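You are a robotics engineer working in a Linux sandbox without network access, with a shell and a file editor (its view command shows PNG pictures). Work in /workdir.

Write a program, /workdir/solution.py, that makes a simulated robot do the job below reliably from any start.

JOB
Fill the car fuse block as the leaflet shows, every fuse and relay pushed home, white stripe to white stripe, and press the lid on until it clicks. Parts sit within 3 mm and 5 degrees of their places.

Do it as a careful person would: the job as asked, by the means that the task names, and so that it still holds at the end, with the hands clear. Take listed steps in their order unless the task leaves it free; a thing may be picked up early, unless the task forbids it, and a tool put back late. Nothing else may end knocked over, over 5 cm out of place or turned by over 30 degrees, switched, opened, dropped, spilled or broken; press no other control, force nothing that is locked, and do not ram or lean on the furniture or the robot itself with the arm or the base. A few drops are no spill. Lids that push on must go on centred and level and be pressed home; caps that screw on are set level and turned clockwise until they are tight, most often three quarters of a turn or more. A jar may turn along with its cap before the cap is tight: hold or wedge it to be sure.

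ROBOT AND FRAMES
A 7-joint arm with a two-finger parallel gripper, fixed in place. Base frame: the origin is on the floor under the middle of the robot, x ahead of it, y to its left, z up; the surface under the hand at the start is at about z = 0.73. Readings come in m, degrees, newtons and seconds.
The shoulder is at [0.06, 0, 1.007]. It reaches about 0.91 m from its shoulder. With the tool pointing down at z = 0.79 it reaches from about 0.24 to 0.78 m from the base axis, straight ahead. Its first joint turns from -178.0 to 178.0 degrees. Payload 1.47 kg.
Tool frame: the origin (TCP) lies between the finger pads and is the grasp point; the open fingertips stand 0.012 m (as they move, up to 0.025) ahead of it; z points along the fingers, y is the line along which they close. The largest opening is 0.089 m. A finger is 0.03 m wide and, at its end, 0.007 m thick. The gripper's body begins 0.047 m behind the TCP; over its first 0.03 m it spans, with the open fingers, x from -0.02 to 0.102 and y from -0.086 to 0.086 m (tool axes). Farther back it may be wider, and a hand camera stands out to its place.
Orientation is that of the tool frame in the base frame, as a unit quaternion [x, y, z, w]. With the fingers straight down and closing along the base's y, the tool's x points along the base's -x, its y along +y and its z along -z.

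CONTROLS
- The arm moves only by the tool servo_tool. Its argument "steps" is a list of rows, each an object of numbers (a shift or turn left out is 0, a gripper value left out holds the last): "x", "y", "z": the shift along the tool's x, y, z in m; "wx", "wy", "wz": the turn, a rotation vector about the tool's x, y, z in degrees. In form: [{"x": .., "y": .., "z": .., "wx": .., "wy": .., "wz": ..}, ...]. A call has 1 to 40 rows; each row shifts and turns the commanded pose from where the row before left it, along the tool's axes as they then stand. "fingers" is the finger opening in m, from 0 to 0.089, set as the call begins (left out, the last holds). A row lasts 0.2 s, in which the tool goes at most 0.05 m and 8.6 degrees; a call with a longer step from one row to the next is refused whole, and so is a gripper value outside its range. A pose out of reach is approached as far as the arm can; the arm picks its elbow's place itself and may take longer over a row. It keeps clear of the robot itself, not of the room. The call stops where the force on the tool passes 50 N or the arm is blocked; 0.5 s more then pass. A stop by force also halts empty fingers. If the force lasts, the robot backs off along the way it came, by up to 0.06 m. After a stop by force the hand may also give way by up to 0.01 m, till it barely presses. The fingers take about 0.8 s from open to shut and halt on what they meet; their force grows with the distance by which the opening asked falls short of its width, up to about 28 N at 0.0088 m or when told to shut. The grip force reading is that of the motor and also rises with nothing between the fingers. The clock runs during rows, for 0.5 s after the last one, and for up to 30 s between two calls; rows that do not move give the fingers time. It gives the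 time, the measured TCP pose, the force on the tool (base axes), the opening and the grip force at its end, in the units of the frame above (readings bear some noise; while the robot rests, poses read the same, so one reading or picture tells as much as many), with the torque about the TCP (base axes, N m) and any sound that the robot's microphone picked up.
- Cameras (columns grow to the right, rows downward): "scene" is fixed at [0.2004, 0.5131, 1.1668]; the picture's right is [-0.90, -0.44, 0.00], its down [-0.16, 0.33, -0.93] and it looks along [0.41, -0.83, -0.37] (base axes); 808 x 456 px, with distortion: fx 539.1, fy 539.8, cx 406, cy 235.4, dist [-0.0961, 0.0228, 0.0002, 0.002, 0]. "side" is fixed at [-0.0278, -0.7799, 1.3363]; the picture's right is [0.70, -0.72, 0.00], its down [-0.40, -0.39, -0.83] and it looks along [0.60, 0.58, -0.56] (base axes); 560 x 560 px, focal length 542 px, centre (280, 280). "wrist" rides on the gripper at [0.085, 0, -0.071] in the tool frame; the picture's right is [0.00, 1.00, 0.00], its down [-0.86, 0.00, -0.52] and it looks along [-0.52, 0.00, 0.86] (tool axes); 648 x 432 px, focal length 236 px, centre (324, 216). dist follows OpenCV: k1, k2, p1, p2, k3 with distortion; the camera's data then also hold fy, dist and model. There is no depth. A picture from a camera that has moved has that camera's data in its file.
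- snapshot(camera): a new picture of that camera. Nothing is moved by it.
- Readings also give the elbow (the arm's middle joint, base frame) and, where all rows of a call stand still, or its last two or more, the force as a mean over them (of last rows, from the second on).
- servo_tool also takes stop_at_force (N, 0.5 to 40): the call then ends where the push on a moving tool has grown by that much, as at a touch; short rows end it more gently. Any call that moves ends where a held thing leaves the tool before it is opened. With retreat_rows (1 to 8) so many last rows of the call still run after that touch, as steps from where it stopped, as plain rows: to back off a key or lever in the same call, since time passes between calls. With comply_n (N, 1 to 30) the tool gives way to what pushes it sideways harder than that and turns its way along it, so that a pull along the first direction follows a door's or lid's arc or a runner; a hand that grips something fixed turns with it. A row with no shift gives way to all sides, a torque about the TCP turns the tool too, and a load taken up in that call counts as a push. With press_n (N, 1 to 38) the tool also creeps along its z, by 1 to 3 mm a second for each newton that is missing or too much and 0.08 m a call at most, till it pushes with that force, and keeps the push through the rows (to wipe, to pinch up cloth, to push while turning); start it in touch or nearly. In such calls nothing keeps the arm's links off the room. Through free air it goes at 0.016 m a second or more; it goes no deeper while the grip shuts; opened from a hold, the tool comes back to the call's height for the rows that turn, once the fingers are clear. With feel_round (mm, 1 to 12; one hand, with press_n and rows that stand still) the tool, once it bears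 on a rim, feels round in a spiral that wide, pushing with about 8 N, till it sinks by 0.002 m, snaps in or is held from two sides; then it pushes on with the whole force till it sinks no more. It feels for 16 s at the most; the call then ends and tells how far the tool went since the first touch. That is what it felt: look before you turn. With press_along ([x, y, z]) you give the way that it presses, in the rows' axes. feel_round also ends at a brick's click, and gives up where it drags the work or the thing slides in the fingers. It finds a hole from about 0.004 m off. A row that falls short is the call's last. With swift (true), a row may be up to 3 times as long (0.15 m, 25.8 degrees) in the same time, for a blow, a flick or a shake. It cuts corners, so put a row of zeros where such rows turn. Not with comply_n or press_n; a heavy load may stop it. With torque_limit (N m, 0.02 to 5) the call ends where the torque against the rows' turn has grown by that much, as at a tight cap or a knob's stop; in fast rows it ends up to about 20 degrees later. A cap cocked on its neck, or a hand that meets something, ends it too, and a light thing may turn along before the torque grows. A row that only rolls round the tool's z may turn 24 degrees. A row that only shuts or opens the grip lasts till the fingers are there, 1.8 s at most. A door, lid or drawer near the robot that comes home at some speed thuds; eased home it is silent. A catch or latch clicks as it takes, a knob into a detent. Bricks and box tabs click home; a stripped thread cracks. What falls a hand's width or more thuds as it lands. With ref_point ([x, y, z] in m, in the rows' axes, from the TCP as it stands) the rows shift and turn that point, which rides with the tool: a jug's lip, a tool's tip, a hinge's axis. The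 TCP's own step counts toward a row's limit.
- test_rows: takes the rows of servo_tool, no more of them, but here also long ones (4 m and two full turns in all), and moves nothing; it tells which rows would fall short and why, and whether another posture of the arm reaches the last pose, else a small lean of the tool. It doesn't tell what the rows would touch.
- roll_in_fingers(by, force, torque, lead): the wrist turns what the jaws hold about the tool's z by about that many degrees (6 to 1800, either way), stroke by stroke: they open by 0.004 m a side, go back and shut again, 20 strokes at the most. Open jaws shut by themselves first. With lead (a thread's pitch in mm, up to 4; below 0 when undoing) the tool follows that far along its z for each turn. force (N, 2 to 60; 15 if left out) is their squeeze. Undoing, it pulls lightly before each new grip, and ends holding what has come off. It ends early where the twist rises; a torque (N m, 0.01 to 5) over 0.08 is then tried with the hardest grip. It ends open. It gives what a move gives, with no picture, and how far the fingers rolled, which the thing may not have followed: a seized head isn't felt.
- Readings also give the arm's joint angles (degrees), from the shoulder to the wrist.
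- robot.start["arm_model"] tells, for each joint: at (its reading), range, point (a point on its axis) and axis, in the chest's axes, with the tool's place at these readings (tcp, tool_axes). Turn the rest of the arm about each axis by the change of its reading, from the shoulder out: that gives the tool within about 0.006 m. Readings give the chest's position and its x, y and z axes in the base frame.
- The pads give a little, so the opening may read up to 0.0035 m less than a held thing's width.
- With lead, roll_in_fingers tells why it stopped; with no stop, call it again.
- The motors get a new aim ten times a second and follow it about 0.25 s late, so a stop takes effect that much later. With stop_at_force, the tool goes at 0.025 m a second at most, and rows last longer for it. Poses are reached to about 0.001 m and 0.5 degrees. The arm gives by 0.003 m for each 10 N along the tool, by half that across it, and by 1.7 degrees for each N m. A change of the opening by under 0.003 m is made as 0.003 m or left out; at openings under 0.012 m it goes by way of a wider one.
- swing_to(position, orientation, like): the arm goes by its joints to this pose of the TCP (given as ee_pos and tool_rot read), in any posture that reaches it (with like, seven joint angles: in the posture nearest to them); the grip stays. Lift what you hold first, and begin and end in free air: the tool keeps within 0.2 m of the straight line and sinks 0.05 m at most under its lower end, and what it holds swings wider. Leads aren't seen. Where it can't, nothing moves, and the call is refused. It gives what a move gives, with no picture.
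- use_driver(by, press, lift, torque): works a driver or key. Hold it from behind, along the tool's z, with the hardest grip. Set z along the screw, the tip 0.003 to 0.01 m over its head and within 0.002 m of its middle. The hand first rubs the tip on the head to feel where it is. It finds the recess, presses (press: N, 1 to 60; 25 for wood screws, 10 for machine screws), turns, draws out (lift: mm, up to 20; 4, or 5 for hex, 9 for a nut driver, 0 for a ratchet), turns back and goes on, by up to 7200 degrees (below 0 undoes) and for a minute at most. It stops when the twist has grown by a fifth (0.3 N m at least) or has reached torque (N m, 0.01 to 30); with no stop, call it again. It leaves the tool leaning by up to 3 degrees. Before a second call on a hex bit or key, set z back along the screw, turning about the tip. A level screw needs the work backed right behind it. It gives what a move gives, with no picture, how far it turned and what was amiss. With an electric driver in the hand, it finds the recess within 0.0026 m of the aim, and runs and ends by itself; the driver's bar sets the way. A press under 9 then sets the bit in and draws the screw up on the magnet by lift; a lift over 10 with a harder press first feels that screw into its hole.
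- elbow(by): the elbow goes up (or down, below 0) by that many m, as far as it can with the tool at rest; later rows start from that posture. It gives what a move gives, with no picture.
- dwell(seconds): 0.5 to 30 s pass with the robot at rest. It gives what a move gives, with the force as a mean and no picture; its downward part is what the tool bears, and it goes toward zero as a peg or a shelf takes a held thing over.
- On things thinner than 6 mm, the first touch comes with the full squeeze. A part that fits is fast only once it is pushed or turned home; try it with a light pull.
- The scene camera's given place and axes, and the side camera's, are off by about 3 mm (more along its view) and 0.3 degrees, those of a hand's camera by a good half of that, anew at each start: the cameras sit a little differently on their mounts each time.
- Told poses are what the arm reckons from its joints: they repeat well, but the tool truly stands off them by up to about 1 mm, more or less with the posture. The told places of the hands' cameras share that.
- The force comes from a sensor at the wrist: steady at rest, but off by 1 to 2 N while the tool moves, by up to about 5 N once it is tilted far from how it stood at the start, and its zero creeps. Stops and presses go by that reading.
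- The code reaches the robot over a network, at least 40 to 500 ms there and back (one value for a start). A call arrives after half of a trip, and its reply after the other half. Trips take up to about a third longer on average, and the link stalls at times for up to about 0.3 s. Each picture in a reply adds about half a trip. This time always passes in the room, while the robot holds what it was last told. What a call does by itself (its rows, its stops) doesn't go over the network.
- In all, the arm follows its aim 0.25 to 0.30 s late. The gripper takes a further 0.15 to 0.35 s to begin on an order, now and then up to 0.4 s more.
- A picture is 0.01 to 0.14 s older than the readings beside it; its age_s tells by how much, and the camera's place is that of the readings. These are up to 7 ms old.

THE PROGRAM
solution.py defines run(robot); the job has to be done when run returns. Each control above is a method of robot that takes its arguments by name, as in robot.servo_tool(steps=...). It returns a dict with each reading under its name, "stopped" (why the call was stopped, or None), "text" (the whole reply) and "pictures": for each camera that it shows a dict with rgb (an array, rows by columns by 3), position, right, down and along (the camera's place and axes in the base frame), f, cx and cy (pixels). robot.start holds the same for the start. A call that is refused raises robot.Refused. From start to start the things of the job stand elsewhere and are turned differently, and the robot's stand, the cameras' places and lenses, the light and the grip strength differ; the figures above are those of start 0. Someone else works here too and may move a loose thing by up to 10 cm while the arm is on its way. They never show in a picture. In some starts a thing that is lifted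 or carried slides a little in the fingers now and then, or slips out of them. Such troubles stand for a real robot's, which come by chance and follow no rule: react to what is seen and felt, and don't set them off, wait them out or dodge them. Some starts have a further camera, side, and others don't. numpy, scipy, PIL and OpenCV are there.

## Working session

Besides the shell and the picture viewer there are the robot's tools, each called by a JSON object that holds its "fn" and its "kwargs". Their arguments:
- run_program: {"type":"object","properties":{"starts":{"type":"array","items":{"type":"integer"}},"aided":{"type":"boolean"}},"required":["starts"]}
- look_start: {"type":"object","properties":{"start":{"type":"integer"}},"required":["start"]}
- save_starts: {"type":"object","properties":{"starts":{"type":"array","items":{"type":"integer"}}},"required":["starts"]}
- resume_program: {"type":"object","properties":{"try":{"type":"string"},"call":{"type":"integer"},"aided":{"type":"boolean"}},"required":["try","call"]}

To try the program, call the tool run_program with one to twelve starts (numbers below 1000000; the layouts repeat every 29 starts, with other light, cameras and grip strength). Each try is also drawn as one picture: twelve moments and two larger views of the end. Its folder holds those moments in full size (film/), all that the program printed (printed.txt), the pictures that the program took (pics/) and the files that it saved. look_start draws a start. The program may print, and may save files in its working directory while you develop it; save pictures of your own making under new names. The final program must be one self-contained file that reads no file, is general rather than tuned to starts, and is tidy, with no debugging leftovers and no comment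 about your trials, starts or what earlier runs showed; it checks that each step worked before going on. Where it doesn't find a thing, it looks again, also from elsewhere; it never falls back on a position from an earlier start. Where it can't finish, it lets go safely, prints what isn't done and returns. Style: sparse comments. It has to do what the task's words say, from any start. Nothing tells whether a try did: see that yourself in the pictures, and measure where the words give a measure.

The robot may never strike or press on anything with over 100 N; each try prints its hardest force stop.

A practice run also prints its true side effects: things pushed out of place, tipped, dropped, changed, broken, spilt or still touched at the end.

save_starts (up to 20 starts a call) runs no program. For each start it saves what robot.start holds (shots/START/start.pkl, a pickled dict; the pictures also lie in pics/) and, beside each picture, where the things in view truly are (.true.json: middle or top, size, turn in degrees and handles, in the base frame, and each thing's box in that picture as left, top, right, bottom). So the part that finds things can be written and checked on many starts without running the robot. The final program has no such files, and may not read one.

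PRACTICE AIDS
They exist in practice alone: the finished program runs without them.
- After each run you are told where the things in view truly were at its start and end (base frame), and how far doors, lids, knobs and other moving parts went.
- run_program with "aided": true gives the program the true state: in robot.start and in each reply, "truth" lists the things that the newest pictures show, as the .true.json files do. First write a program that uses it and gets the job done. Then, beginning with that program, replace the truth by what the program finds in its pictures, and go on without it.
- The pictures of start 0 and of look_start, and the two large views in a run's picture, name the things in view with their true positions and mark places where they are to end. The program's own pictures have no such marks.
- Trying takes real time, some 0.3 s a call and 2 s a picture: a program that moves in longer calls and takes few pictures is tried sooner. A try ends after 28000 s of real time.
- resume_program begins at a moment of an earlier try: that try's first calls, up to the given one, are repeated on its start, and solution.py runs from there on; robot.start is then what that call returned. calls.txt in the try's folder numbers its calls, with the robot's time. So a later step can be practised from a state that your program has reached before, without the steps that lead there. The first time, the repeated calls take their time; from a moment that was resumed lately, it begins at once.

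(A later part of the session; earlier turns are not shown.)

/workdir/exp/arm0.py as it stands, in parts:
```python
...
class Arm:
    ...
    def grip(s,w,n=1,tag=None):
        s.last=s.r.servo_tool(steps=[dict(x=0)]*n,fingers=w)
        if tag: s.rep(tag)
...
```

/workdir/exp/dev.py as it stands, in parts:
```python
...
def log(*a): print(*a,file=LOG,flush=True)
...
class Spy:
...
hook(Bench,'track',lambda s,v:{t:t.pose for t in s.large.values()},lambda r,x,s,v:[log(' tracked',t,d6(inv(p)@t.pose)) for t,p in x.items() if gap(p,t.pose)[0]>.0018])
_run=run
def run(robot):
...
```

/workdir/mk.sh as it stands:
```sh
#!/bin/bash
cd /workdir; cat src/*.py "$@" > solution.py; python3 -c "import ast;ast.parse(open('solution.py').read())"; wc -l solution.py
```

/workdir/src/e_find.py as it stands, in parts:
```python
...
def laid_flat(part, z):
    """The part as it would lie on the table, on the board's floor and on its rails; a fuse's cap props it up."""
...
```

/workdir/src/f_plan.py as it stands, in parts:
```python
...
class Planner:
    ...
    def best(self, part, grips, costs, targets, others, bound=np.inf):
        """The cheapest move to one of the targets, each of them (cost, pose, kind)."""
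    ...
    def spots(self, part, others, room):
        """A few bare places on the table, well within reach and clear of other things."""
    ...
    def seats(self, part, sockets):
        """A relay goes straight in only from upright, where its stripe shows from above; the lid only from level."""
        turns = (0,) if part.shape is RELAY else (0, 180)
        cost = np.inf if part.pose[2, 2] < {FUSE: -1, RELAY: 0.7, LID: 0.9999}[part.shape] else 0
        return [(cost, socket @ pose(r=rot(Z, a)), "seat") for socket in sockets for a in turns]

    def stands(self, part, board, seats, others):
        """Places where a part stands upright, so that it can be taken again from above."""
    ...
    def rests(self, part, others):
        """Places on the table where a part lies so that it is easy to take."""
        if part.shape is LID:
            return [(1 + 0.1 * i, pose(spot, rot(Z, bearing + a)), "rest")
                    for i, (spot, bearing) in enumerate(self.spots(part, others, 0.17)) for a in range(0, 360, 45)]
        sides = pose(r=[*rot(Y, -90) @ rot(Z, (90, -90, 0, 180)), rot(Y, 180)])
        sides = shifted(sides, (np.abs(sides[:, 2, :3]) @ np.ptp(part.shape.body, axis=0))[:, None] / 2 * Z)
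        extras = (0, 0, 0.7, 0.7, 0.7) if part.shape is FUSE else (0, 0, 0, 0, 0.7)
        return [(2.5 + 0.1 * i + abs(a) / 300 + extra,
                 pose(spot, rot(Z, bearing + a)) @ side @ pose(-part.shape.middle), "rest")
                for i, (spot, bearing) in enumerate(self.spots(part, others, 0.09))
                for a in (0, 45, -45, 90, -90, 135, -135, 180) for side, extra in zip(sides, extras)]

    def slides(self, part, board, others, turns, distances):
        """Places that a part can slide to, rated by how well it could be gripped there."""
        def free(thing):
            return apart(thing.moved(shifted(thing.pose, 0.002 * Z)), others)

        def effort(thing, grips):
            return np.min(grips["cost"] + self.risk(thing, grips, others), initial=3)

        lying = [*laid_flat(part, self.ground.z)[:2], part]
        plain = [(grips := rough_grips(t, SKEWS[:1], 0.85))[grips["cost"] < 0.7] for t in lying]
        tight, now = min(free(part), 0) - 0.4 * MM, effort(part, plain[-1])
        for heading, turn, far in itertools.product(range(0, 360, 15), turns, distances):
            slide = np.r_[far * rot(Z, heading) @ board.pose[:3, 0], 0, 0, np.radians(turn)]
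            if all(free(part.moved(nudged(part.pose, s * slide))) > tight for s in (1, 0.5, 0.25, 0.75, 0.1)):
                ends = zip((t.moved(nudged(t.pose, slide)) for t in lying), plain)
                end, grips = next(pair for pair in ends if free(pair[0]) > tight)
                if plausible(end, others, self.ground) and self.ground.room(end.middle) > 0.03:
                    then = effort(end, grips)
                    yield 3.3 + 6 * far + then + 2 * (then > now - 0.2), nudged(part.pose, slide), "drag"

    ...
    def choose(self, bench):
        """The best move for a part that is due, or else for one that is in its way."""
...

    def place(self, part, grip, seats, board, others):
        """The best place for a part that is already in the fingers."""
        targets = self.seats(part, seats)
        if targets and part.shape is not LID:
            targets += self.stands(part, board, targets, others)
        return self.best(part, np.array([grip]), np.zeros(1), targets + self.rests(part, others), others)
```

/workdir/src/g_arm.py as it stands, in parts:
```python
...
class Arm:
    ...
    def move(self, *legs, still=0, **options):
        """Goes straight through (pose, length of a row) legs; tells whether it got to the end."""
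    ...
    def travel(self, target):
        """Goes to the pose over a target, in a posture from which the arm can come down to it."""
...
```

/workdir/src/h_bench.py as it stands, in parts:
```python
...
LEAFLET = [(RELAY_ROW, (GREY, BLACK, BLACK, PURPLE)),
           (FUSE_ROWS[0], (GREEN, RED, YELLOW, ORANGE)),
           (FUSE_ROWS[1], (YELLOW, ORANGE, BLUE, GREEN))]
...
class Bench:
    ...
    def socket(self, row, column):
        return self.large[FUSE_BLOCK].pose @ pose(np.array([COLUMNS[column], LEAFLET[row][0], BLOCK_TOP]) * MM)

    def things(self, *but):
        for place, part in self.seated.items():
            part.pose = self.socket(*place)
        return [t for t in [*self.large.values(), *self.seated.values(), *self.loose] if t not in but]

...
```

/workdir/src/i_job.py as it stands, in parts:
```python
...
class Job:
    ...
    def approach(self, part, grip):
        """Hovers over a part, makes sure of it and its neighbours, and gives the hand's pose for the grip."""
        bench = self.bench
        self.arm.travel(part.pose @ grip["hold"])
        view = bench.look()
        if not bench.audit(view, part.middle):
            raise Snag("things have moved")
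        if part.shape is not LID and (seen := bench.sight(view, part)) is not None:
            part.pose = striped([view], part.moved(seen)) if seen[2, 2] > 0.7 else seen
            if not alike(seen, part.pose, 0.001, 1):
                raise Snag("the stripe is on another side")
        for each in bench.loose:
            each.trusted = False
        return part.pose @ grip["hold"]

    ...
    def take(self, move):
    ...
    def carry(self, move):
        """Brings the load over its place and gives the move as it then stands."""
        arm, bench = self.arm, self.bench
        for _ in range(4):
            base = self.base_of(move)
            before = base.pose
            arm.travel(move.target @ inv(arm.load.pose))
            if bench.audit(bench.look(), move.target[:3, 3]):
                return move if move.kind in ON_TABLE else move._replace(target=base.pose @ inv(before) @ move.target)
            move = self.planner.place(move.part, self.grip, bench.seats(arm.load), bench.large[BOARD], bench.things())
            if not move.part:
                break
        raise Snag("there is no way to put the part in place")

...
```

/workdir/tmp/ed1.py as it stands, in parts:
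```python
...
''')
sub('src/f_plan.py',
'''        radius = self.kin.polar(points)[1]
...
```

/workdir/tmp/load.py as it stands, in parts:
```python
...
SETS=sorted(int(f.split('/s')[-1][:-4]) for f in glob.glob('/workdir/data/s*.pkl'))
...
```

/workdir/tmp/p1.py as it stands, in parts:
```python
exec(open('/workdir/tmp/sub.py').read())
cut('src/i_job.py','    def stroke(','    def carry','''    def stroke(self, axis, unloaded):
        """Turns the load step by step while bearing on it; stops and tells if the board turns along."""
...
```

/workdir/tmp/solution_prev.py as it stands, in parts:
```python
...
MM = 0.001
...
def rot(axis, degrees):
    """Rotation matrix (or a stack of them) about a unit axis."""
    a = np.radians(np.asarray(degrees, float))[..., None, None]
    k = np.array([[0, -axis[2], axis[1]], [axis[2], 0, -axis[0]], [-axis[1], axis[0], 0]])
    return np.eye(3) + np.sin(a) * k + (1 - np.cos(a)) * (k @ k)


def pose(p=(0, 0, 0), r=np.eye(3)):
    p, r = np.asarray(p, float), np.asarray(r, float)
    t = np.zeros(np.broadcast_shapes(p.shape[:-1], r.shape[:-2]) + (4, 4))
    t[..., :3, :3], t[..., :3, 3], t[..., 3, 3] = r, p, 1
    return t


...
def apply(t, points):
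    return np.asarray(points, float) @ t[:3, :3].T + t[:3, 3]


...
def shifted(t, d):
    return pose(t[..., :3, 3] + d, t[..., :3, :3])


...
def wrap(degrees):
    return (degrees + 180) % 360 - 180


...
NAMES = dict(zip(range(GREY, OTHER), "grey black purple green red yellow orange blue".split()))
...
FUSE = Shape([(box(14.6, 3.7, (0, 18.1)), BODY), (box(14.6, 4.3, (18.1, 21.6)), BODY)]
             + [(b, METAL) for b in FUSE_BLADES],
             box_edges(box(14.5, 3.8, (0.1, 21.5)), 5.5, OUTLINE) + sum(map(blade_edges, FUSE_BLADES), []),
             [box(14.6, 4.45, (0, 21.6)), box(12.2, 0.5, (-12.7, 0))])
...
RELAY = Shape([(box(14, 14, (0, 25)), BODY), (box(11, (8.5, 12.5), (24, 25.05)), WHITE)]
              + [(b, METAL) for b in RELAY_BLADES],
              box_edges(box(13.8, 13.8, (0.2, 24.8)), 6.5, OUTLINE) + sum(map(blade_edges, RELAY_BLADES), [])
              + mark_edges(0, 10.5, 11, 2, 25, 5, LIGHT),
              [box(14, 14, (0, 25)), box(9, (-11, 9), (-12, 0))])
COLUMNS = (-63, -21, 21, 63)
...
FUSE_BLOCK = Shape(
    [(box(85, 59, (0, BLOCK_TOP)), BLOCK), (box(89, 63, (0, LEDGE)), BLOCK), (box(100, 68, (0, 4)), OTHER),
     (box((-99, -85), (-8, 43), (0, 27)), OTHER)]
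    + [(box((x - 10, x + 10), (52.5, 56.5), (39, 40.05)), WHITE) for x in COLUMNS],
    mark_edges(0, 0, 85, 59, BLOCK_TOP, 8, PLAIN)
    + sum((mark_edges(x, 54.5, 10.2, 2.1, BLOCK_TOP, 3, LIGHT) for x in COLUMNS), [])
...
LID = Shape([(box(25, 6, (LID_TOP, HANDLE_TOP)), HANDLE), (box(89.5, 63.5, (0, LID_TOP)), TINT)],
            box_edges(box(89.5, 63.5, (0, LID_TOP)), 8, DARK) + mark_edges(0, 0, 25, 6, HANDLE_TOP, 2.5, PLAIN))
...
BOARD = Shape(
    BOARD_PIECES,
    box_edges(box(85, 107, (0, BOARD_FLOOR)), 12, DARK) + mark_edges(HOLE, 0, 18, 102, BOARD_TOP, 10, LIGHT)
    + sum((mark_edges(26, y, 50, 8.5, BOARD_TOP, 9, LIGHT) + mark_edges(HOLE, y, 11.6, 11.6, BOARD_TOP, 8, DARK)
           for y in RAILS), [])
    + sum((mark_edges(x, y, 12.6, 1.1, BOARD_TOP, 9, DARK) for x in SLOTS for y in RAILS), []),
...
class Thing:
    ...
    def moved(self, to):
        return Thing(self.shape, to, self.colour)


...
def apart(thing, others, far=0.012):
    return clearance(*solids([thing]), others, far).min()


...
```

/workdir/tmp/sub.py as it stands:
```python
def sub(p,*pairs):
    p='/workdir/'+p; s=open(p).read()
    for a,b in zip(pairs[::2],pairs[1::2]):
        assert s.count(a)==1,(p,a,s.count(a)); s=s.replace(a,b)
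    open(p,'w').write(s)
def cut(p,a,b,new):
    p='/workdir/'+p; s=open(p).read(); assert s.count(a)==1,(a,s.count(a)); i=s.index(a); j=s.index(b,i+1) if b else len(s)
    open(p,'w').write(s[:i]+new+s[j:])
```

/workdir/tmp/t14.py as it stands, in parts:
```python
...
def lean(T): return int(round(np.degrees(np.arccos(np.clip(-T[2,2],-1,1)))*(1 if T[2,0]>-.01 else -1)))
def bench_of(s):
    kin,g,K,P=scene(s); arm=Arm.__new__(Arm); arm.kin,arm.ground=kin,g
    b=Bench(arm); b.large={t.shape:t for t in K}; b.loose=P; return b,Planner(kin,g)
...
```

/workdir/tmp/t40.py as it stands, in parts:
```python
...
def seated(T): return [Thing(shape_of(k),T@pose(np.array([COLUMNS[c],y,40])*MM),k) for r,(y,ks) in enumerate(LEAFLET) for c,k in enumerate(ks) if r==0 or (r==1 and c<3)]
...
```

```bash
cd /workdir && python3 - <<'EOF'
exec(open('/workdir/tmp/sub.py').read())
cut('src/f_plan.py','        extras = (0, 0, 0.7','    def slides(','''        kinds = [(2.5, "rest")] * (2 if part.shape is FUSE else 4) + [(3.8, "stand")] * 3
        return [(cost + 0.1 * i + abs(a) / 300, pose(spot, rot(Z, bearing + a)) @ side @ pose(-part.shape.middle), kind)
                for i, (spot, bearing) in enumerate(self.spots(part, others, 0.09))
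                for a in (0, 45, -45, 90, -90, 135, -135, 180) for side, (cost, kind) in zip(sides, kinds)]

''')
sub('src/f_plan.py','"""Places on the table where a part lies so that it is easy to take."""','"""Free places on the table where a part can lie or, failing that, stand on end."""')
EOF
cat > tmp/t51.py <<'EOF'
import sys; sys.argv[0]='x'
exec(open('/workdir/tmp/t14.py').read())
def trial(seed):
    rng=np.random.default_rng(seed); s=int(rng.choice(SETS)); b,pl=bench_of(s)
    relay=rng.random()<.3; shape=RELAY if relay else FUSE
    b.loose=[]
    if not relay:
        for c in range(4): b.seated[0,c]=Thing(RELAY,b.socket(0,c),LEAFLET[0][1][c])
    faces={'cap':rot(Y,180),'side':rot(Y,90),'flat':rot(X,90)}
    board=b.large[BOARD]; block=b.large[FUSE_BLOCK]
    for _ in range(1000):
        f=str(rng.choice(list(faces))); where=str(rng.choice(['table','floor','rail','block'],p=[.3,.4,.1,.2]))
        R=rot(Z,rng.uniform(0,360))@faces[f]; h=np.abs(R[2])@np.ptp(shape.body,axis=0)/2
        base=block if where=='block' or (where=='table' and rng.random()<.4) else board
        xy=rng.uniform(-1,1,2)*{'table':(.14,.14),'floor':(.07,.09),'rail':(.07,.09),'block':(.08,.055)}[where]
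        p=apply(base.pose,np.r_[xy,h+{'table':0,'floor':.009,'rail':.024,'block':.040}[where]])
        part=Thing(shape,pose(p,R)@pose(-shape.middle),GREY if relay else GREEN)
        a=apart(part.moved(shifted(part.pose,.001*Z)),b.things())
        if a>0 and (where!='rail' or a<.002): break
    b.loose=[part]; log=[]; t0=time.time()
    for it in range(10):
        m=pl.choose(b)
        if not m.part: log.append('FAIL'); break
        pl.tried.append((m.kind,m.part.middle))
        log.append(f"{m.kind}{m.cost:.1f}"+(f"({lean(m.part.pose@m.grip['hold'])},{lean(m.target@m.grip['hold'])})" if m.grip is not None else ''))
        m.part.pose=m.target
        if m.kind in('drag','rest'): m.part.pose=next((t.pose for t in laid_flat(m.part,.73)[:2] if apart(t.moved(shifted(t.pose,.002*Z)),b.things(m.part))>-.0004),m.target)
        if m.kind in('seat','push'): break
    print(seed,s,'relay' if relay else 'fuse',f,where,'blk' if base is block else '',(xy*1000).round(),'%.0fs'%(time.time()-t0),*log,flush=True)
from multiprocessing import Pool
with Pool(2) as pool: pool.map(trial,eval(sys.argv[1]),1)
EOF
timeout 560 python3 tmp/t51.py "range(70)" 2>&1 | cut -c1-170
```

```text
0 21 relay side table  [116.  30.] 1s rest2.6(0,0) stand1.2(60,-30) seat0.1(0,0)
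2 21 relay cap block blk [16. 25.] 1s rest2.8(70,-20) stand1.2(60,-30) seat0.1(0,0)
1 10 fuse side table blk [-21.  92.] 3s slot2.8(-30,60) seat0.1(0,0)
3 20 relay cap block blk [-65.  -7.] 1s rest2.8(70,-20) stand1.2(60,-30) seat0.1(0,0)
4 18 fuse flat block blk [ 17. -14.] 3s slot2.3(50,-40) seat0.1(0,0)
5 16 fuse side floor  [56. 62.] 9s stand4.0(0,0) seat1.3(70,-20)
7 23 fuse side rail  [-28.  67.] 8s stand4.0(-10,-10) seat1.3(70,-20)
8 16 fuse flat rail  [-63.  82.] 3s slot1.8(60,-30) seat0.1(0,0)
9 9 relay flat block blk [-10.  -2.] 1s stand1.2(-40,50) seat0.1(0,0)
10 18 relay flat block blk [  2. -40.] 1s stand1.2(60,-30) seat0.1(0,0)
6 10 fuse cap block blk [-10.  10.] 22s stand4.6(-15,-15) rest3.8(-30,60) slot2.1(37,-50) seat0.1(0,0)
12 13 fuse side block blk [-80.   5.] 2s slot1.9(60,-30) seat0.1(0,0)
11 2 fuse flat block blk [-59.  -4.] 7s rest3.2(0,0) slot1.7(57,-30) seat0.1(0,0)
14 2 fuse flat rail  [20.  9.] 2s seat1.3(70,-20)
15 22 fuse flat block blk [ 71. -53.] 2s seat1.6(70,-20)
16 11 fuse side table  [-134.  105.] 2s slot1.4(50,-40) seat0.2(0,0)
17 18 relay cap block blk [21.  2.] 1s rest2.7(70,-20) stand1.2(60,-30) seat0.1(0,0)
18 22 fuse side block blk [ 72. -52.] 3s slot1.4(50,-40) seat0.1(0,0)
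13 22 fuse cap floor  [7. 9.] 17s stand4.1(0,0) rest3.8(-30,60) rest2.7(-2,0) slot1.7(57,-30) seat0.1(0,0)
20 22 fuse cap table  [-120. -112.] 10s rest3.9(-30,60) rest2.8(-2,0) slot1.7(57,-30) seat0.1(0,0)
21 5 fuse flat rail  [18. 87.] 3s slot1.5(-20,70) seat0.1(0,0)
22 18 relay side table  [137.  98.] 1s stand1.3(-30,60) seat0.1(0,0)
19 12 fuse side table blk [61. 79.] 28s drag3.6(0,0) slot1.5(-30,60) seat0.1(0,0)
24 8 fuse side rail  [-5. -8.] 2s slot1.4(-20,70) seat0.1(0,0)
25 11 relay cap table blk [-86. 137.] 2s rest3.3(-20,70) stand1.3(-20,70) seat0.6(-10,-10)
26 21 relay cap block blk [-48. -27.] 1s rest2.7(70,-20) stand1.2(60,-30) seat0.1(0,0)
23 0 fuse cap rail  [-12. -27.] 14s rest3.3(60,-30) slot1.7(57,-30) seat0.1(0,0)
27 0 fuse flat table  [  81. -137.] 2s slot1.9(50,-40) seat0.1(0,0)
28 13 fuse flat rail  [-63. -31.] 3s slot1.8(60,-30) seat0.1(0,0)
29 22 fuse side floor  [-37.  52.] 11s stand4.1(0,0) seat1.3(70,-20)
31 11 relay cap table blk [ 25. 135.] 3s rest3.2(50,-40) stand1.2(-30,60) seat0.6(10,10)
32 21 fuse side block blk [-69. -39.] 2s slot1.4(-20,70) seat0.1(0,0)
30 1 fuse cap table  [103. -49.] 15s stand4.1(0,0) rest3.8(-30,60) slot2.4(-18,70) seat0.1(0,0)
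34 1 fuse flat rail  [52. 90.] 3s rest2.7(0,0) slot1.7(57,-30) seat0.1(0,0)
35 1 fuse side block blk [-65. -55.] 3s slot1.4(-20,70) seat0.1(0,0)
33 21 fuse side block blk [ 14. -15.] 8s stand3.9(0,0) seat1.3(70,-20)
37 2 fuse flat table blk [-14. 135.] 3s slot1.9(-40,50) seat0.1(0,0)
38 4 relay side rail  [ 61. -83.] 1s stand1.2(60,-30) seat0.1(0,0)
39 23 fuse side rail  [ 49. -40.] 2s slot1.4(-20,70) seat0.1(0,0)
40 12 fuse side table blk [-127.  -51.] 3s slot1.4(-30,60) seat0.1(0,0)
41 13 fuse flat rail  [ 60. -27.] 3s slot1.5(-30,60) seat0.1(0,0)
42 1 fuse flat rail  [ -7. -23.] 3s slot2.2(-30,60) seat0.1(0,0)
43 11 relay cap table  [-139.  -54.] 1s rest2.8(60,-30) stand1.2(50,-40) seat0.6(-10,-10)
44 16 relay cap block blk [29. 29.] 1s rest2.7(70,-20) stand1.3(-40,50) seat0.1(0,0)
45 22 fuse side block blk [ 21. -50.] 2s slot1.4(40,-50) seat0.1(0,0)
46 11 relay flat table  [-116.   36.] 1s stand1.2(60,-30) seat0.6(-10,-10)
36 8 fuse cap block blk [29.  1.] 20s stand4.0(0,0) rest3.8(-30,60) slot2.0(47,-40) seat0.1(0,0)
47 1 fuse cap rail  [45. 20.] 12s rest3.6(-30,60) slot2.4(-18,70) seat0.1(0,0)
48 2 fuse cap rail  [-27. -86.] 14s rest3.8(-30,60) slot1.9(-38,50) seat0.1(0,0)
49 0 fuse cap table  [-129.   99.] 9s rest3.8(-30,60) rest2.7(-2,0) slot1.7(57,-30) seat0.1(0,0)
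51 8 fuse flat table  [138. -81.] 2s slot1.9(-40,50) seat0.1(0,0)
52 23 fuse flat table  [111.  -7.] 3s rest2.7(0,0) slot1.7(57,-30) seat0.1(0,0)
53 18 fuse flat rail  [46. 23.] 2s slot1.8(-20,70) seat0.1(0,0)
50 20 fuse cap rail  [11. 37.] 14s rest3.9(-30,60) rest2.7(-2,0) slot1.7(57,-30) seat0.1(0,0)
54 5 fuse flat table  [126. 127.] 3s rest3.1(-20,-20) slot1.7(57,-30) seat0.1(0,0)
56 8 relay flat block blk [  7. -29.] 1s stand1.2(70,-20) seat0.1(0,0)
57 1 fuse flat block blk [-17. -38.] 2s slot2.0(-40,50) seat0.1(0,0)
55 23 fuse cap table blk [  29. -128.] 7s rest3.7(-30,60) slot2.0(37,-50) seat0.1(0,0)
59 20 fuse side table blk [ -95. -138.] 2s slot1.5(-20,70) seat0.1(0,0)
60 3 relay cap table  [ 14. 131.] 2s rest3.3(50,-40) stand1.2(60,-30) seat0.1(0,0)
61 9 fuse flat table blk [-134.  122.] 3s slot1.7(60,-30) seat0.1(0,0)
62 10 fuse side rail  [27. 77.] 2s seat1.3(70,-20)
58 11 fuse cap table  [-101.  -55.] 14s stand3.9(0,0) rest3.8(-30,60) slot2.2(-28,60) seat0.2(0,0)
64 11 fuse flat table  [-116.  136.] 3s rest2.8(0,0) slot1.8(57,-30) seat0.2(0,0)
63 10 fuse cap floor  [-1. -2.] 17s stand4.0(-20,-20) rest3.8(-30,60) rest2.7(-2,0) slot1.7(57,-30) seat0.1(0,0)
65 3 fuse cap table blk [ -52. -133.] 11s stand4.0(15,15) rest3.8(-30,60) slot2.0(37,-50) seat0.1(0,0)
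67 20 relay cap table  [131.  61.] 1s rest3.1(50,-40) stand1.2(60,-30) seat0.1(0,0)
66 22 fuse side table blk [ -47. -100.] 2s slot2.0(-20,70) seat0.1(0,0)
69 0 fuse side rail  [ 31. -88.] 2s slot1.4(-40,50) seat0.1(0,0)
68 10 fuse cap rail  [  6. -34.] 4s rest3.1(60,-30) slot1.7(57,-30) seat0.1(0,0)
```

```bash
cd /workdir && tmp/S 051 40 | grep -v "^$" | cut -c1-260; for r in 300012 700016 800017 950019 100010; do n=$(grep -n "did not close" runs/051_start$r/log.txt | cut -d: -f1); echo "== $r"; tmp/L 051_start$r $((n-9)) $((n+10)) 170 | grep -E "MOVE|take|short|RECOUNT"; done
```

```text
051_start100010: moves  5 drag 1 hole 8 rest 13 seat 12 slot 2 stand  feel 6 swings 5 recounts 12 locates 3
240:the fingers did not close on the par;394:there is no way to put the part in p;585: 971.7 bear<push_home [317.2 535. 81;671:a pose is out of reach;677:a pose is out of reach;683:a pose is out of reach;689:a pose is out of reach;1007: 1622.5 bear<push_home [
051_start1001: moves  4 drag 6 rest 14 seat 9 slot 4 stand  feel 4 swings 5 recounts 10 locates 4
308:the part was wedged;531:things have moved;635: 1116.2 lower<drag {'stop_at_force':;720:the fingers met something on the way;734:the fingers met something on the way;
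051_start2002: moves  4 drag 6 rest 13 seat 6 slot 5 stand  feel 3 swings 9 recounts 6 locates 3
177:the part slipped out;
051_start300012: moves  6 drag 6 rest 15 seat 9 slot 3 stand  feel 6 swings 5 recounts 10 locates 4
296:things have moved;403:the fingers did not close on the par;831:things have moved;
051_start4004: moves  4 drag 29 rest 11 seat 6 slot 4 stand  feel 4 swings 4 recounts 4 locates 2
135: 245.5 bear<push_home [611.6 123. 81;
051_start49: moves  2 drag 2 rest 14 seat 7 slot 2 stand  feel 5 swings 4 recounts 4 locates 4
227: 348.7 bear<push_home [ 507. -262.2 ;293:the part was wedged;
051_start5005: moves  1 drag 5 rest 13 seat 8 slot 4 stand  feel 3 swings 4 recounts 1 locates 4
051_start700016: moves  2 drag 8 rest 13 seat 8 slot 3 stand  feel 6 swings 5 recounts 5 locates 4
71: 117.9 bear<push_home [ 597.2 -267.4 ;322:the fingers did not close on the par;476:the fingers met something on the way;
051_start800017: moves  8 drag 10 rest 14 seat 7 slot 6 stand  feel 5 swings 12 recounts 15 locates 4
19:a pose is out of reach;108:the fingers did not close on the par;178: 315.9 bear<push_home [355.7 524.6 8;297:the part slipped out;624:the part slipped out;702:things have moved;880: 1596.2 bear<push_home [414.3 462.3 ;889: 1615.1 drag<perform {'stop_at_forc
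051_start8008: moves  4 rest 13 seat 8 slot 4 stand  feel 6 swings 4 recounts 1 locates 3
139: 214.6 bear<push_home [613.5 202.2 8;
051_start90009: moves  5 rest 14 seat 8 slot 3 stand  feel 5 swings 7 recounts 2 locates 3
368: 563.3 bear<push_home [ 493.9 -207.4;544:things have moved;
051_start950019: moves  1 drag 6 rest 14 seat 7 slot 5 stand  feel 2 swings 1 recounts 6 locates 3
98:the fingers did not close on the part;162: 263.1 bear<push_home [ 502.4 -324.1;396:things have moved;448:things have moved;
== 300012
MOVE rest 4.13 <red [623.5 407.2 736.8] t103 y-17> lean -2,-15 w29 g1.05 -> [323.7 517.6 733.9]
 624.3 lower<take {sf: 3, f: 0.0352} [621.8 397.2 764.5] F [ 0.2 -0.6 0.1] w 35.1 
 short 0.0
 625.5 fingers<take {f: 0.0} [621.9 397.1 764.4] F [ 0.2 -0.5 0.2] w 0.0 
 627.0 fingers<take {f: 0.0352} [621.8 397.1 764.3] F [ 0.2 -0.6 0.2] w 34.8 
RECOUNT [621.4 397. 743.8] old [<red [624.6 406.5 736.8] t103 y-19>, <green [585.2 356. 733.2] t87 y13>] new [<red [624.4 406.3 733.2] t87 y-20>, <green [585. 356.4 733.2
MOVE drag 3.71 <red [624.4 406.3 733.2] t87 y-20> lean 0,0 w0 g0.00 -> [633.2 397.5 733. ]
== 700016
MOVE rest 3.43 <red [ 740.5 -158.5 733.5] t87 y-88> lean 3,0 w29 g0.59 -> [625.1 79.4 734.2]
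 test 32 (row 29: joint 7 at its end ; short by 0.007 m and 7.0 degrees; another posture 
 581.9 lower<take {sf: 3, f: 0.0381} [ 740.1 -157.5 755.4] F [-0.4 0.4 0. ] w 38.4 stopped in row 16 
 short -2.0
 583.0 take<perform [ 739.8 -157.5 757.3] F [ 0.1 0.2 -0.4] w 38.4 
 584.6 fingers<take {f: 0.0} [ 739.8 -157.5 757.3] F [ 0. 0.2 -0.6] w 0.0 
 586.1 fingers<take {f: 0.0381} [ 739.8 -157.5 757.2] F [-0. 0.2 -0.7] w 38.0 
== 800017
MOVE stand 1.30 <purple [ 19.2 699.9 743.2] t90 y63> lean -30,60 w28 g0.13 -> [-70.4 565.1 741.2]
 test 32 (row 22: joint 7 at its end ; short by 0.014 m and 6.0 degrees; another posture 
 192.5 lower<take {sf: 3, f: 0.034} [ 37.3 691. 767.4] F [-0.3 -0.3 0.3] w 34.1 
 short 0.0
 194.2 fingers<take {f: 0.0} [ 37.3 691.1 767.9] F [-0.4 -0.3 0.3] w 0.0 
 195.8 fingers<take {f: 0.034} [ 37.3 691.1 767.9] F [-0.4 -0.3 0.3] w 34.1 
== 950019
 160.8 lower<take {sf: 3, f: 0.034} [733.1 -51.1 762.3] F [ 0. -0.8 0.7] w 34.0 
 short 0.0
 162.3 fingers<take {f: 0.0} [733. -51.1 762.2] F [ 0.1 -0.8 0.8] w 0.0 
 163.8 fingers<take {f: 0.034} [733. -51.1 762.2] F [ 0.1 -0.8 0.8] w 34.0 
RECOUNT [743.4 -48.1 745.5] old [<black [745.1 -47.6 744.3] t90 y86>] new [<black [ 773. -141.5 744.3] t90 y-53>] missing []
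== 100010
 test 17 (row 14: the arm would meet the robot's body; short by 0.006 m and 1.0 degrees; 
 372.3 lower<take {sf: 3, f: 0.0352} [-25. 676.6 755. ] F [-0.1 -0.5 0.5] w 35.1 stopped in row 16 
 short -2.5
 373.4 take<perform [-25. 676.5 756.9] F [-0.3 -0.1 0.2] w 35.1 
 374.8 fingers<take {f: 0.0} [-25. 676.5 756.9] F [-0.2 -0. 0.1] w 0.0 
 376.2 fingers<take {f: 0.0352} [-25. 676.5 756.9] F [-0.1 -0. 0.1] w 34.9 
RECOUNT [-24.9 676.5 737.4] old [<red [-25.2 670.3 733.4] t87 y177>] new [<red [-77. 739.4 733.5] t87 y177>] missing []
```

```bash
cd /workdir && tmp/L 051_start100010 378 425 150 | grep -v "^ pic\|face"; echo ....; tmp/L 051_start100010 664 700 150 | grep -v "^ pic\|face"; tmp/L 051_start800017 15 21 150
```

```text
 held <orange [155.2 517.5 791.7] t0 y-1> [('orange', [0.156, 0.517, 0.793], -1.0, 3, [0.775, 0.81])]
 unsighted <blue [190.3 611.2 740.9] t102 y136> pic 54
 unsighted <yellow [183.3 483.9 737.9] t86 y125> pic 54
REPLACE slot 1.43 <orange [506.8 313.4 733.7] t90 y-54> lean 60,-30 w29 g0.44 -> [155.3 517.4 753.8]
 643.8 travel<carry [155.7 540.4 813.8] F [-1.6 0.5 -0.5] w 29.3 [86 52 -7 64 1 93 -9]
 held <orange [155.1 517.5 791.7] t0 y-1> [('orange', [0.156, 0.517, 0.793], -1.0, 3, [0.775, 0.81])]
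 unsighted <blue [190.3 611.2 740.9] t102 y136> pic 55
 unsighted <yellow [183.3 483.9 737.9] t86 y125> pic 55
REPLACE slot 1.43 <orange [506.8 313.4 733.7] t90 y-54> lean 60,-30 w29 g0.44 -> [155.3 517.4 753.8]
 646.8 travel<carry [155.7 540.5 813.8] F [-1.6 0.5 -0.5] w 29.3 [86 52 -7 64 1 93 -9]
 held <orange [155.1 517.5 791.7] t0 y-1> [('orange', [0.156, 0.517, 0.793], -1.0, 3, [0.775, 0.81])]
 unsighted <blue [190.3 611.2 740.9] t102 y136> pic 56
 unsighted <yellow [183.3 483.9 737.9] t86 y125> pic 56
REPLACE slot 1.43 <orange [506.8 313.4 733.7] t90 y-54> lean 60,-30 w29 g0.44 -> [155.3 517.4 753.8]
SNAG there is no way to put the part in place
 649.6 withdraw<recover [155.3 540.5 833.9] F [-1.8 0.5 -0.3] w 29.3 
 654.2 travel<lay_down [518.7 326.7 813.7] F [-0.6 0.9 -0.4] w 29.3 [ 46 57 -18 55 9 97 -13]
 657.9 lower<lay_down {sf: 3} [519. 326.2 768.5] F [-0.6 0.9 0.1] w 29.3 stopped in row 13 
 short -0.3
 659.1 fingers<release {f: 0.0353} [519. 326.2 768.4] F [-0.7 0.9 -0.1] w 35.1 
 660.9 withdraw<release [519.1 326.6 852.9] F [-0.6 1.1 -0.5] w 35.1 
RECOUNT [502.2 309.9 752.6] old [] new [<orange [506.8 314.1 733.5] t87 y134>] missing []
RECOUNT [188.5 487.3 738.3] old [<yellow [183.3 483.9 737.9] t86 y125>] new [<yellow [185.8 475.5 733.5] t87 y123>] missing []
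MOVE slot 2.62 <orange [506.8 314.1 733.5] t87 y134> lean -17,70 w29 g0.53 -> [156.1 573.4 753.8]
 706.0 travel<approach {f: 0.0889} [520.1 327.4 840.2] F [-0.7 0.6 -0.5] w 88.8 [ 53 42 -24 78 13 79 -16]
 unsighted <yellow [185.8 475.5 733.5] t87 y123> pic 63
 711.4 lower<take {sf: 3, f: 0.0352} [519.6 327.5 757.7] F [-1. 0.4 0.1] w 35.1 stopped in row 14 
 short -1.2
 712.2 take<perform [519.5 327.1 758.9] F [-0.8 0.4 0. ] w 35.1 
 713.5 fingers<take {f: 0.0} [519.7 327. 758.9] F [-0.8 0.6 -0.3] w 29.3 
 715.3 take<perform [519.4 326.5 804. ] F [-0.6 0.4 -0.4] w 29.3 
 720.5 travel<carry [155.6 548.8 812.3] F [ 0.9 -3.3 -3.9] w 29.3 [ 14 80 63 140 -3 -62 -73]
....
 1085.1 bear<push_home [375.1 475. 815.3] F [ 0.8 0.8 15.2] w 0.0 heard: snap
 1086.2 bear<push_home [375.1 474.5 815.6] F [-0.2 -0.8 0.5] w 0.0 
 1087.6 withdraw<push_home [375.2 474. 849.2] F [-0.4 -0.6 -0.6] w 0.0 
MOVE slot 2.76 <blue [207.8 608.2 733.5] t88 y153> lean -18,70 w29 g1.00 -> [ 96.1 574.2 753.8]
 test 12 (row 10: the arm is stretched; short by 0.009 m and 3.0 degrees; another posture
 test 32 (row 15: joint 7 at its end ; short by 0.004 m and 4.0 degrees; another posture 
 1094.8 travel<approach [375.1 474.1 848.8] F [-0.3 -0.4 -0.6] w 0.0 [ 65 25 -10 103 6 50 -82]
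SNAG a pose is out of reach
 1096.3 withdraw<recover [375.2 474.1 870. ] F [-0.2 -0.4 -0.6] w 0.0 
MOVE slot 3.06 <blue [207.8 608.2 733.5] t88 y153> lean -18,70 w29 g1.00 -> [ 96.1 574.2 753.8]
 test 12 (row 10: the arm is stretched; short by 0.009 m and 3.0 degrees; another posture
 test 32 (row 15: joint 7 at its end ; short by 0.004 m and 5.0 degrees; another posture 
 1103.5 travel<approach [375.2 474.1 869.7] F [-0.2 -0.3 -0.7] w 0.0 [ 65 24 -10 102 5 53 -81]
SNAG a pose is out of reach
 1105.0 withdraw<recover [374.9 473.9 889.5] F [-0.2 -0.4 -0.7] w 0.0 
MOVE hole 3.27 <blue [207.8 608.2 733.5] t88 y153> lean -18,70 w29 g1.00 -> [ 37.3 519. 753.8]
 test 12 (row 10: the arm is stretched; short by 0.009 m and 3.0 degrees; another posture
 test 32 (row 15: joint 7 at its end ; short by 0.004 m and 5.0 degrees; another posture 
 1113.0 travel<approach [374.8 473.8 889.1] F [-0.2 -0.3 -0.7] w 0.0 [ 65 22 -10 101 4 55 -81]
SNAG a pose is out of reach
 1114.4 withdraw<recover [374.4 473.3 909.9] F [-0.3 -0.4 -0.5] w 0.0 
MOVE slot 3.36 <blue [207.8 608.2 733.5] t88 y153> lean -18,70 w29 g1.00 -> [ 96.1 574.2 753.8]
 test 12 (row 10: the arm is stretched; short by 0.011 m and 3.0 degrees; another posture
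 test 32 (row 15: joint 7 at its end ; short by 0.004 m and 5.0 degrees; another posture 
 1122.2 travel<approach [374.4 473.3 909.7] F [-0.3 -0.3 -0.5] w 0.0 [ 64 21 -9 99 4 58 -80]
SNAG a pose is out of reach
 1123.7 withdraw<recover [374.5 473.3 929.5] F [-0.1 -0.3 -0.5] w 0.0 
MOVE rest 3.54 <blue [207.8 608.2 733.5] t88 y153> lean -2,0 w29 g0.39 -> [511.1 316.1 734.2]
 1134.6 travel<approach {f: 0.0889} [215.6 622.6 850.4] F [-0.1 -0.3 -0.6] w 88.8 [ 68 38 10 82 -8 56 -162]
 1139.8 lower<take {sf: 3, f: 0.0352} [216.1 622.8 759.1] F [-0.2 -0.6 -0.6] w 34.9 
 short 0.0
 1141.3 fingers<take {f: 0.0} [216.1 622.8 759.2] F [-0.2 -0.5 -0.4] w 29.3 
 1143.1 take<perform [215.8 622.8 805.4] F [-0.9 -0.2 -0.6] w 29.3 
 1150.6 travel<carry [492.4 301.9 803.9] F [-0.3 -0.2 -0.6] w 29.3 [ 67 28 -34 114 22 44 -15]
 held <blue [507.3 312.4 779.1] t90 y-55> [('blue', [0.507, 0.312, 0.777], -55.0, 87, [0.772, 0.783])]
 21.4 <genexpr><swing [-37.5 483.6 963.4] F [-0.7 0.3 0.4] w 88.9 
 REFUSED swing_to swing<face it found no way there; nothing moved
 23.3 <genexpr><swing [-135. 530.3 941.2] F [-0.7 0.3 0.8] w 88.9 
 REFUSED swing_to <genexpr><swing it found no way there; nothing moved
SNAG a pose is out of reach
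 29.0 swing<face [ 378. 378.3 1045.4] F [-0.5 0.2 0.2] w 88.9 [ 49 -17 1 134 0 32 0]
 pic 3 overview<survey
```

```bash
cd /workdir && python3 - <<'EOF'
exec(open('/workdir/tmp/sub.py').read())
cut('src/f_plan.py','    def place(self',None,'''    def place(self, part, grip, bench):
        """The best place for a part that is already in the fingers, away from what is in doubt."""
        targets, others = self.seats(part, bench.seats(part)), bench.things()
        if targets and part.shape is not LID:
            targets += self.stands(part, bench.large[BOARD], targets, others)
        targets = [target for target in targets + self.rests(part, others)
                   if all(np.linalg.norm(target[1][:3, 3] - point) > 0.05 for point in bench.doubts)]
        return self.best(part, np.array([grip]), np.zeros(1), targets, others)
''')
sub('src/i_job.py','self.planner.place(move.part, self.grip, bench.seats(arm.load), bench.large[BOARD], bench.things())','self.planner.place(move.part, self.grip, bench)',
'''        self.arm.travel(part.pose @ grip["hold"])
        view''','''        try:
            self.arm.travel(part.pose @ grip["hold"])
        except Snag:
            self.planner.shunned.append(part.pose @ grip["hold"])
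            raise
        view''')
cut('exp/dev.py','_run=run',None,'''def verdict(robot):
    T={}
    for cam in ('wrist',):
        for t in robot.snapshot(camera=cam).get('truth') or []: T[t['name'],tuple(t['centre'])]=t
    T=list(T.values()); blk=[t for t in T if t['name']=='car fuse block']
    if not blk: return 'NO TRUTH'
    B=pose(blk[0]['centre'],rot(Z,blk[0]['yaw'])); bad=[]
    for r,(y,cols) in enumerate(LEAFLET):
        for x,c in zip(COLUMNS,cols):
            p=apply(B,np.array([x,y,25 if r else 27])*MM)
            ok=[t for t in T if NAMES[c] in t['name'].split() and np.linalg.norm(t['centre']-p)<.0026 and abs(wrap((t['yaw']-blk[0]['yaw']-180)*(2 if r else 1)))<5]
            if not ok: bad.append((r,NAMES[c]))
    if not [t for t in T if 'lid' in t['name'] and np.linalg.norm(t['centre']-apply(B,.04*Z))<.0015 and t['centre'][2]<.7905]: bad.append('lid')
    return f'BAD {bad}' if bad else 'ALL GOOD'
_run=run
def run(robot):
    try: _run(Spy(robot)); print(verdict(robot),dict(Counter(SNAGS)))
    except Halt: print('HALTED',dict(Counter(SNAGS)))
    finally: pickle.dump(PICS,open('pics.pkl','wb'))
''')
EOF
./mk.sh exp/dev.py; python3 -c "
print([s%29 for s in [3003,6006,7007,200011,400013,500014,600015,999020,4004]])"
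```

```text
1952 solution.py
[16, 3, 18, 27, 16, 25, 5, 28, 2]
```

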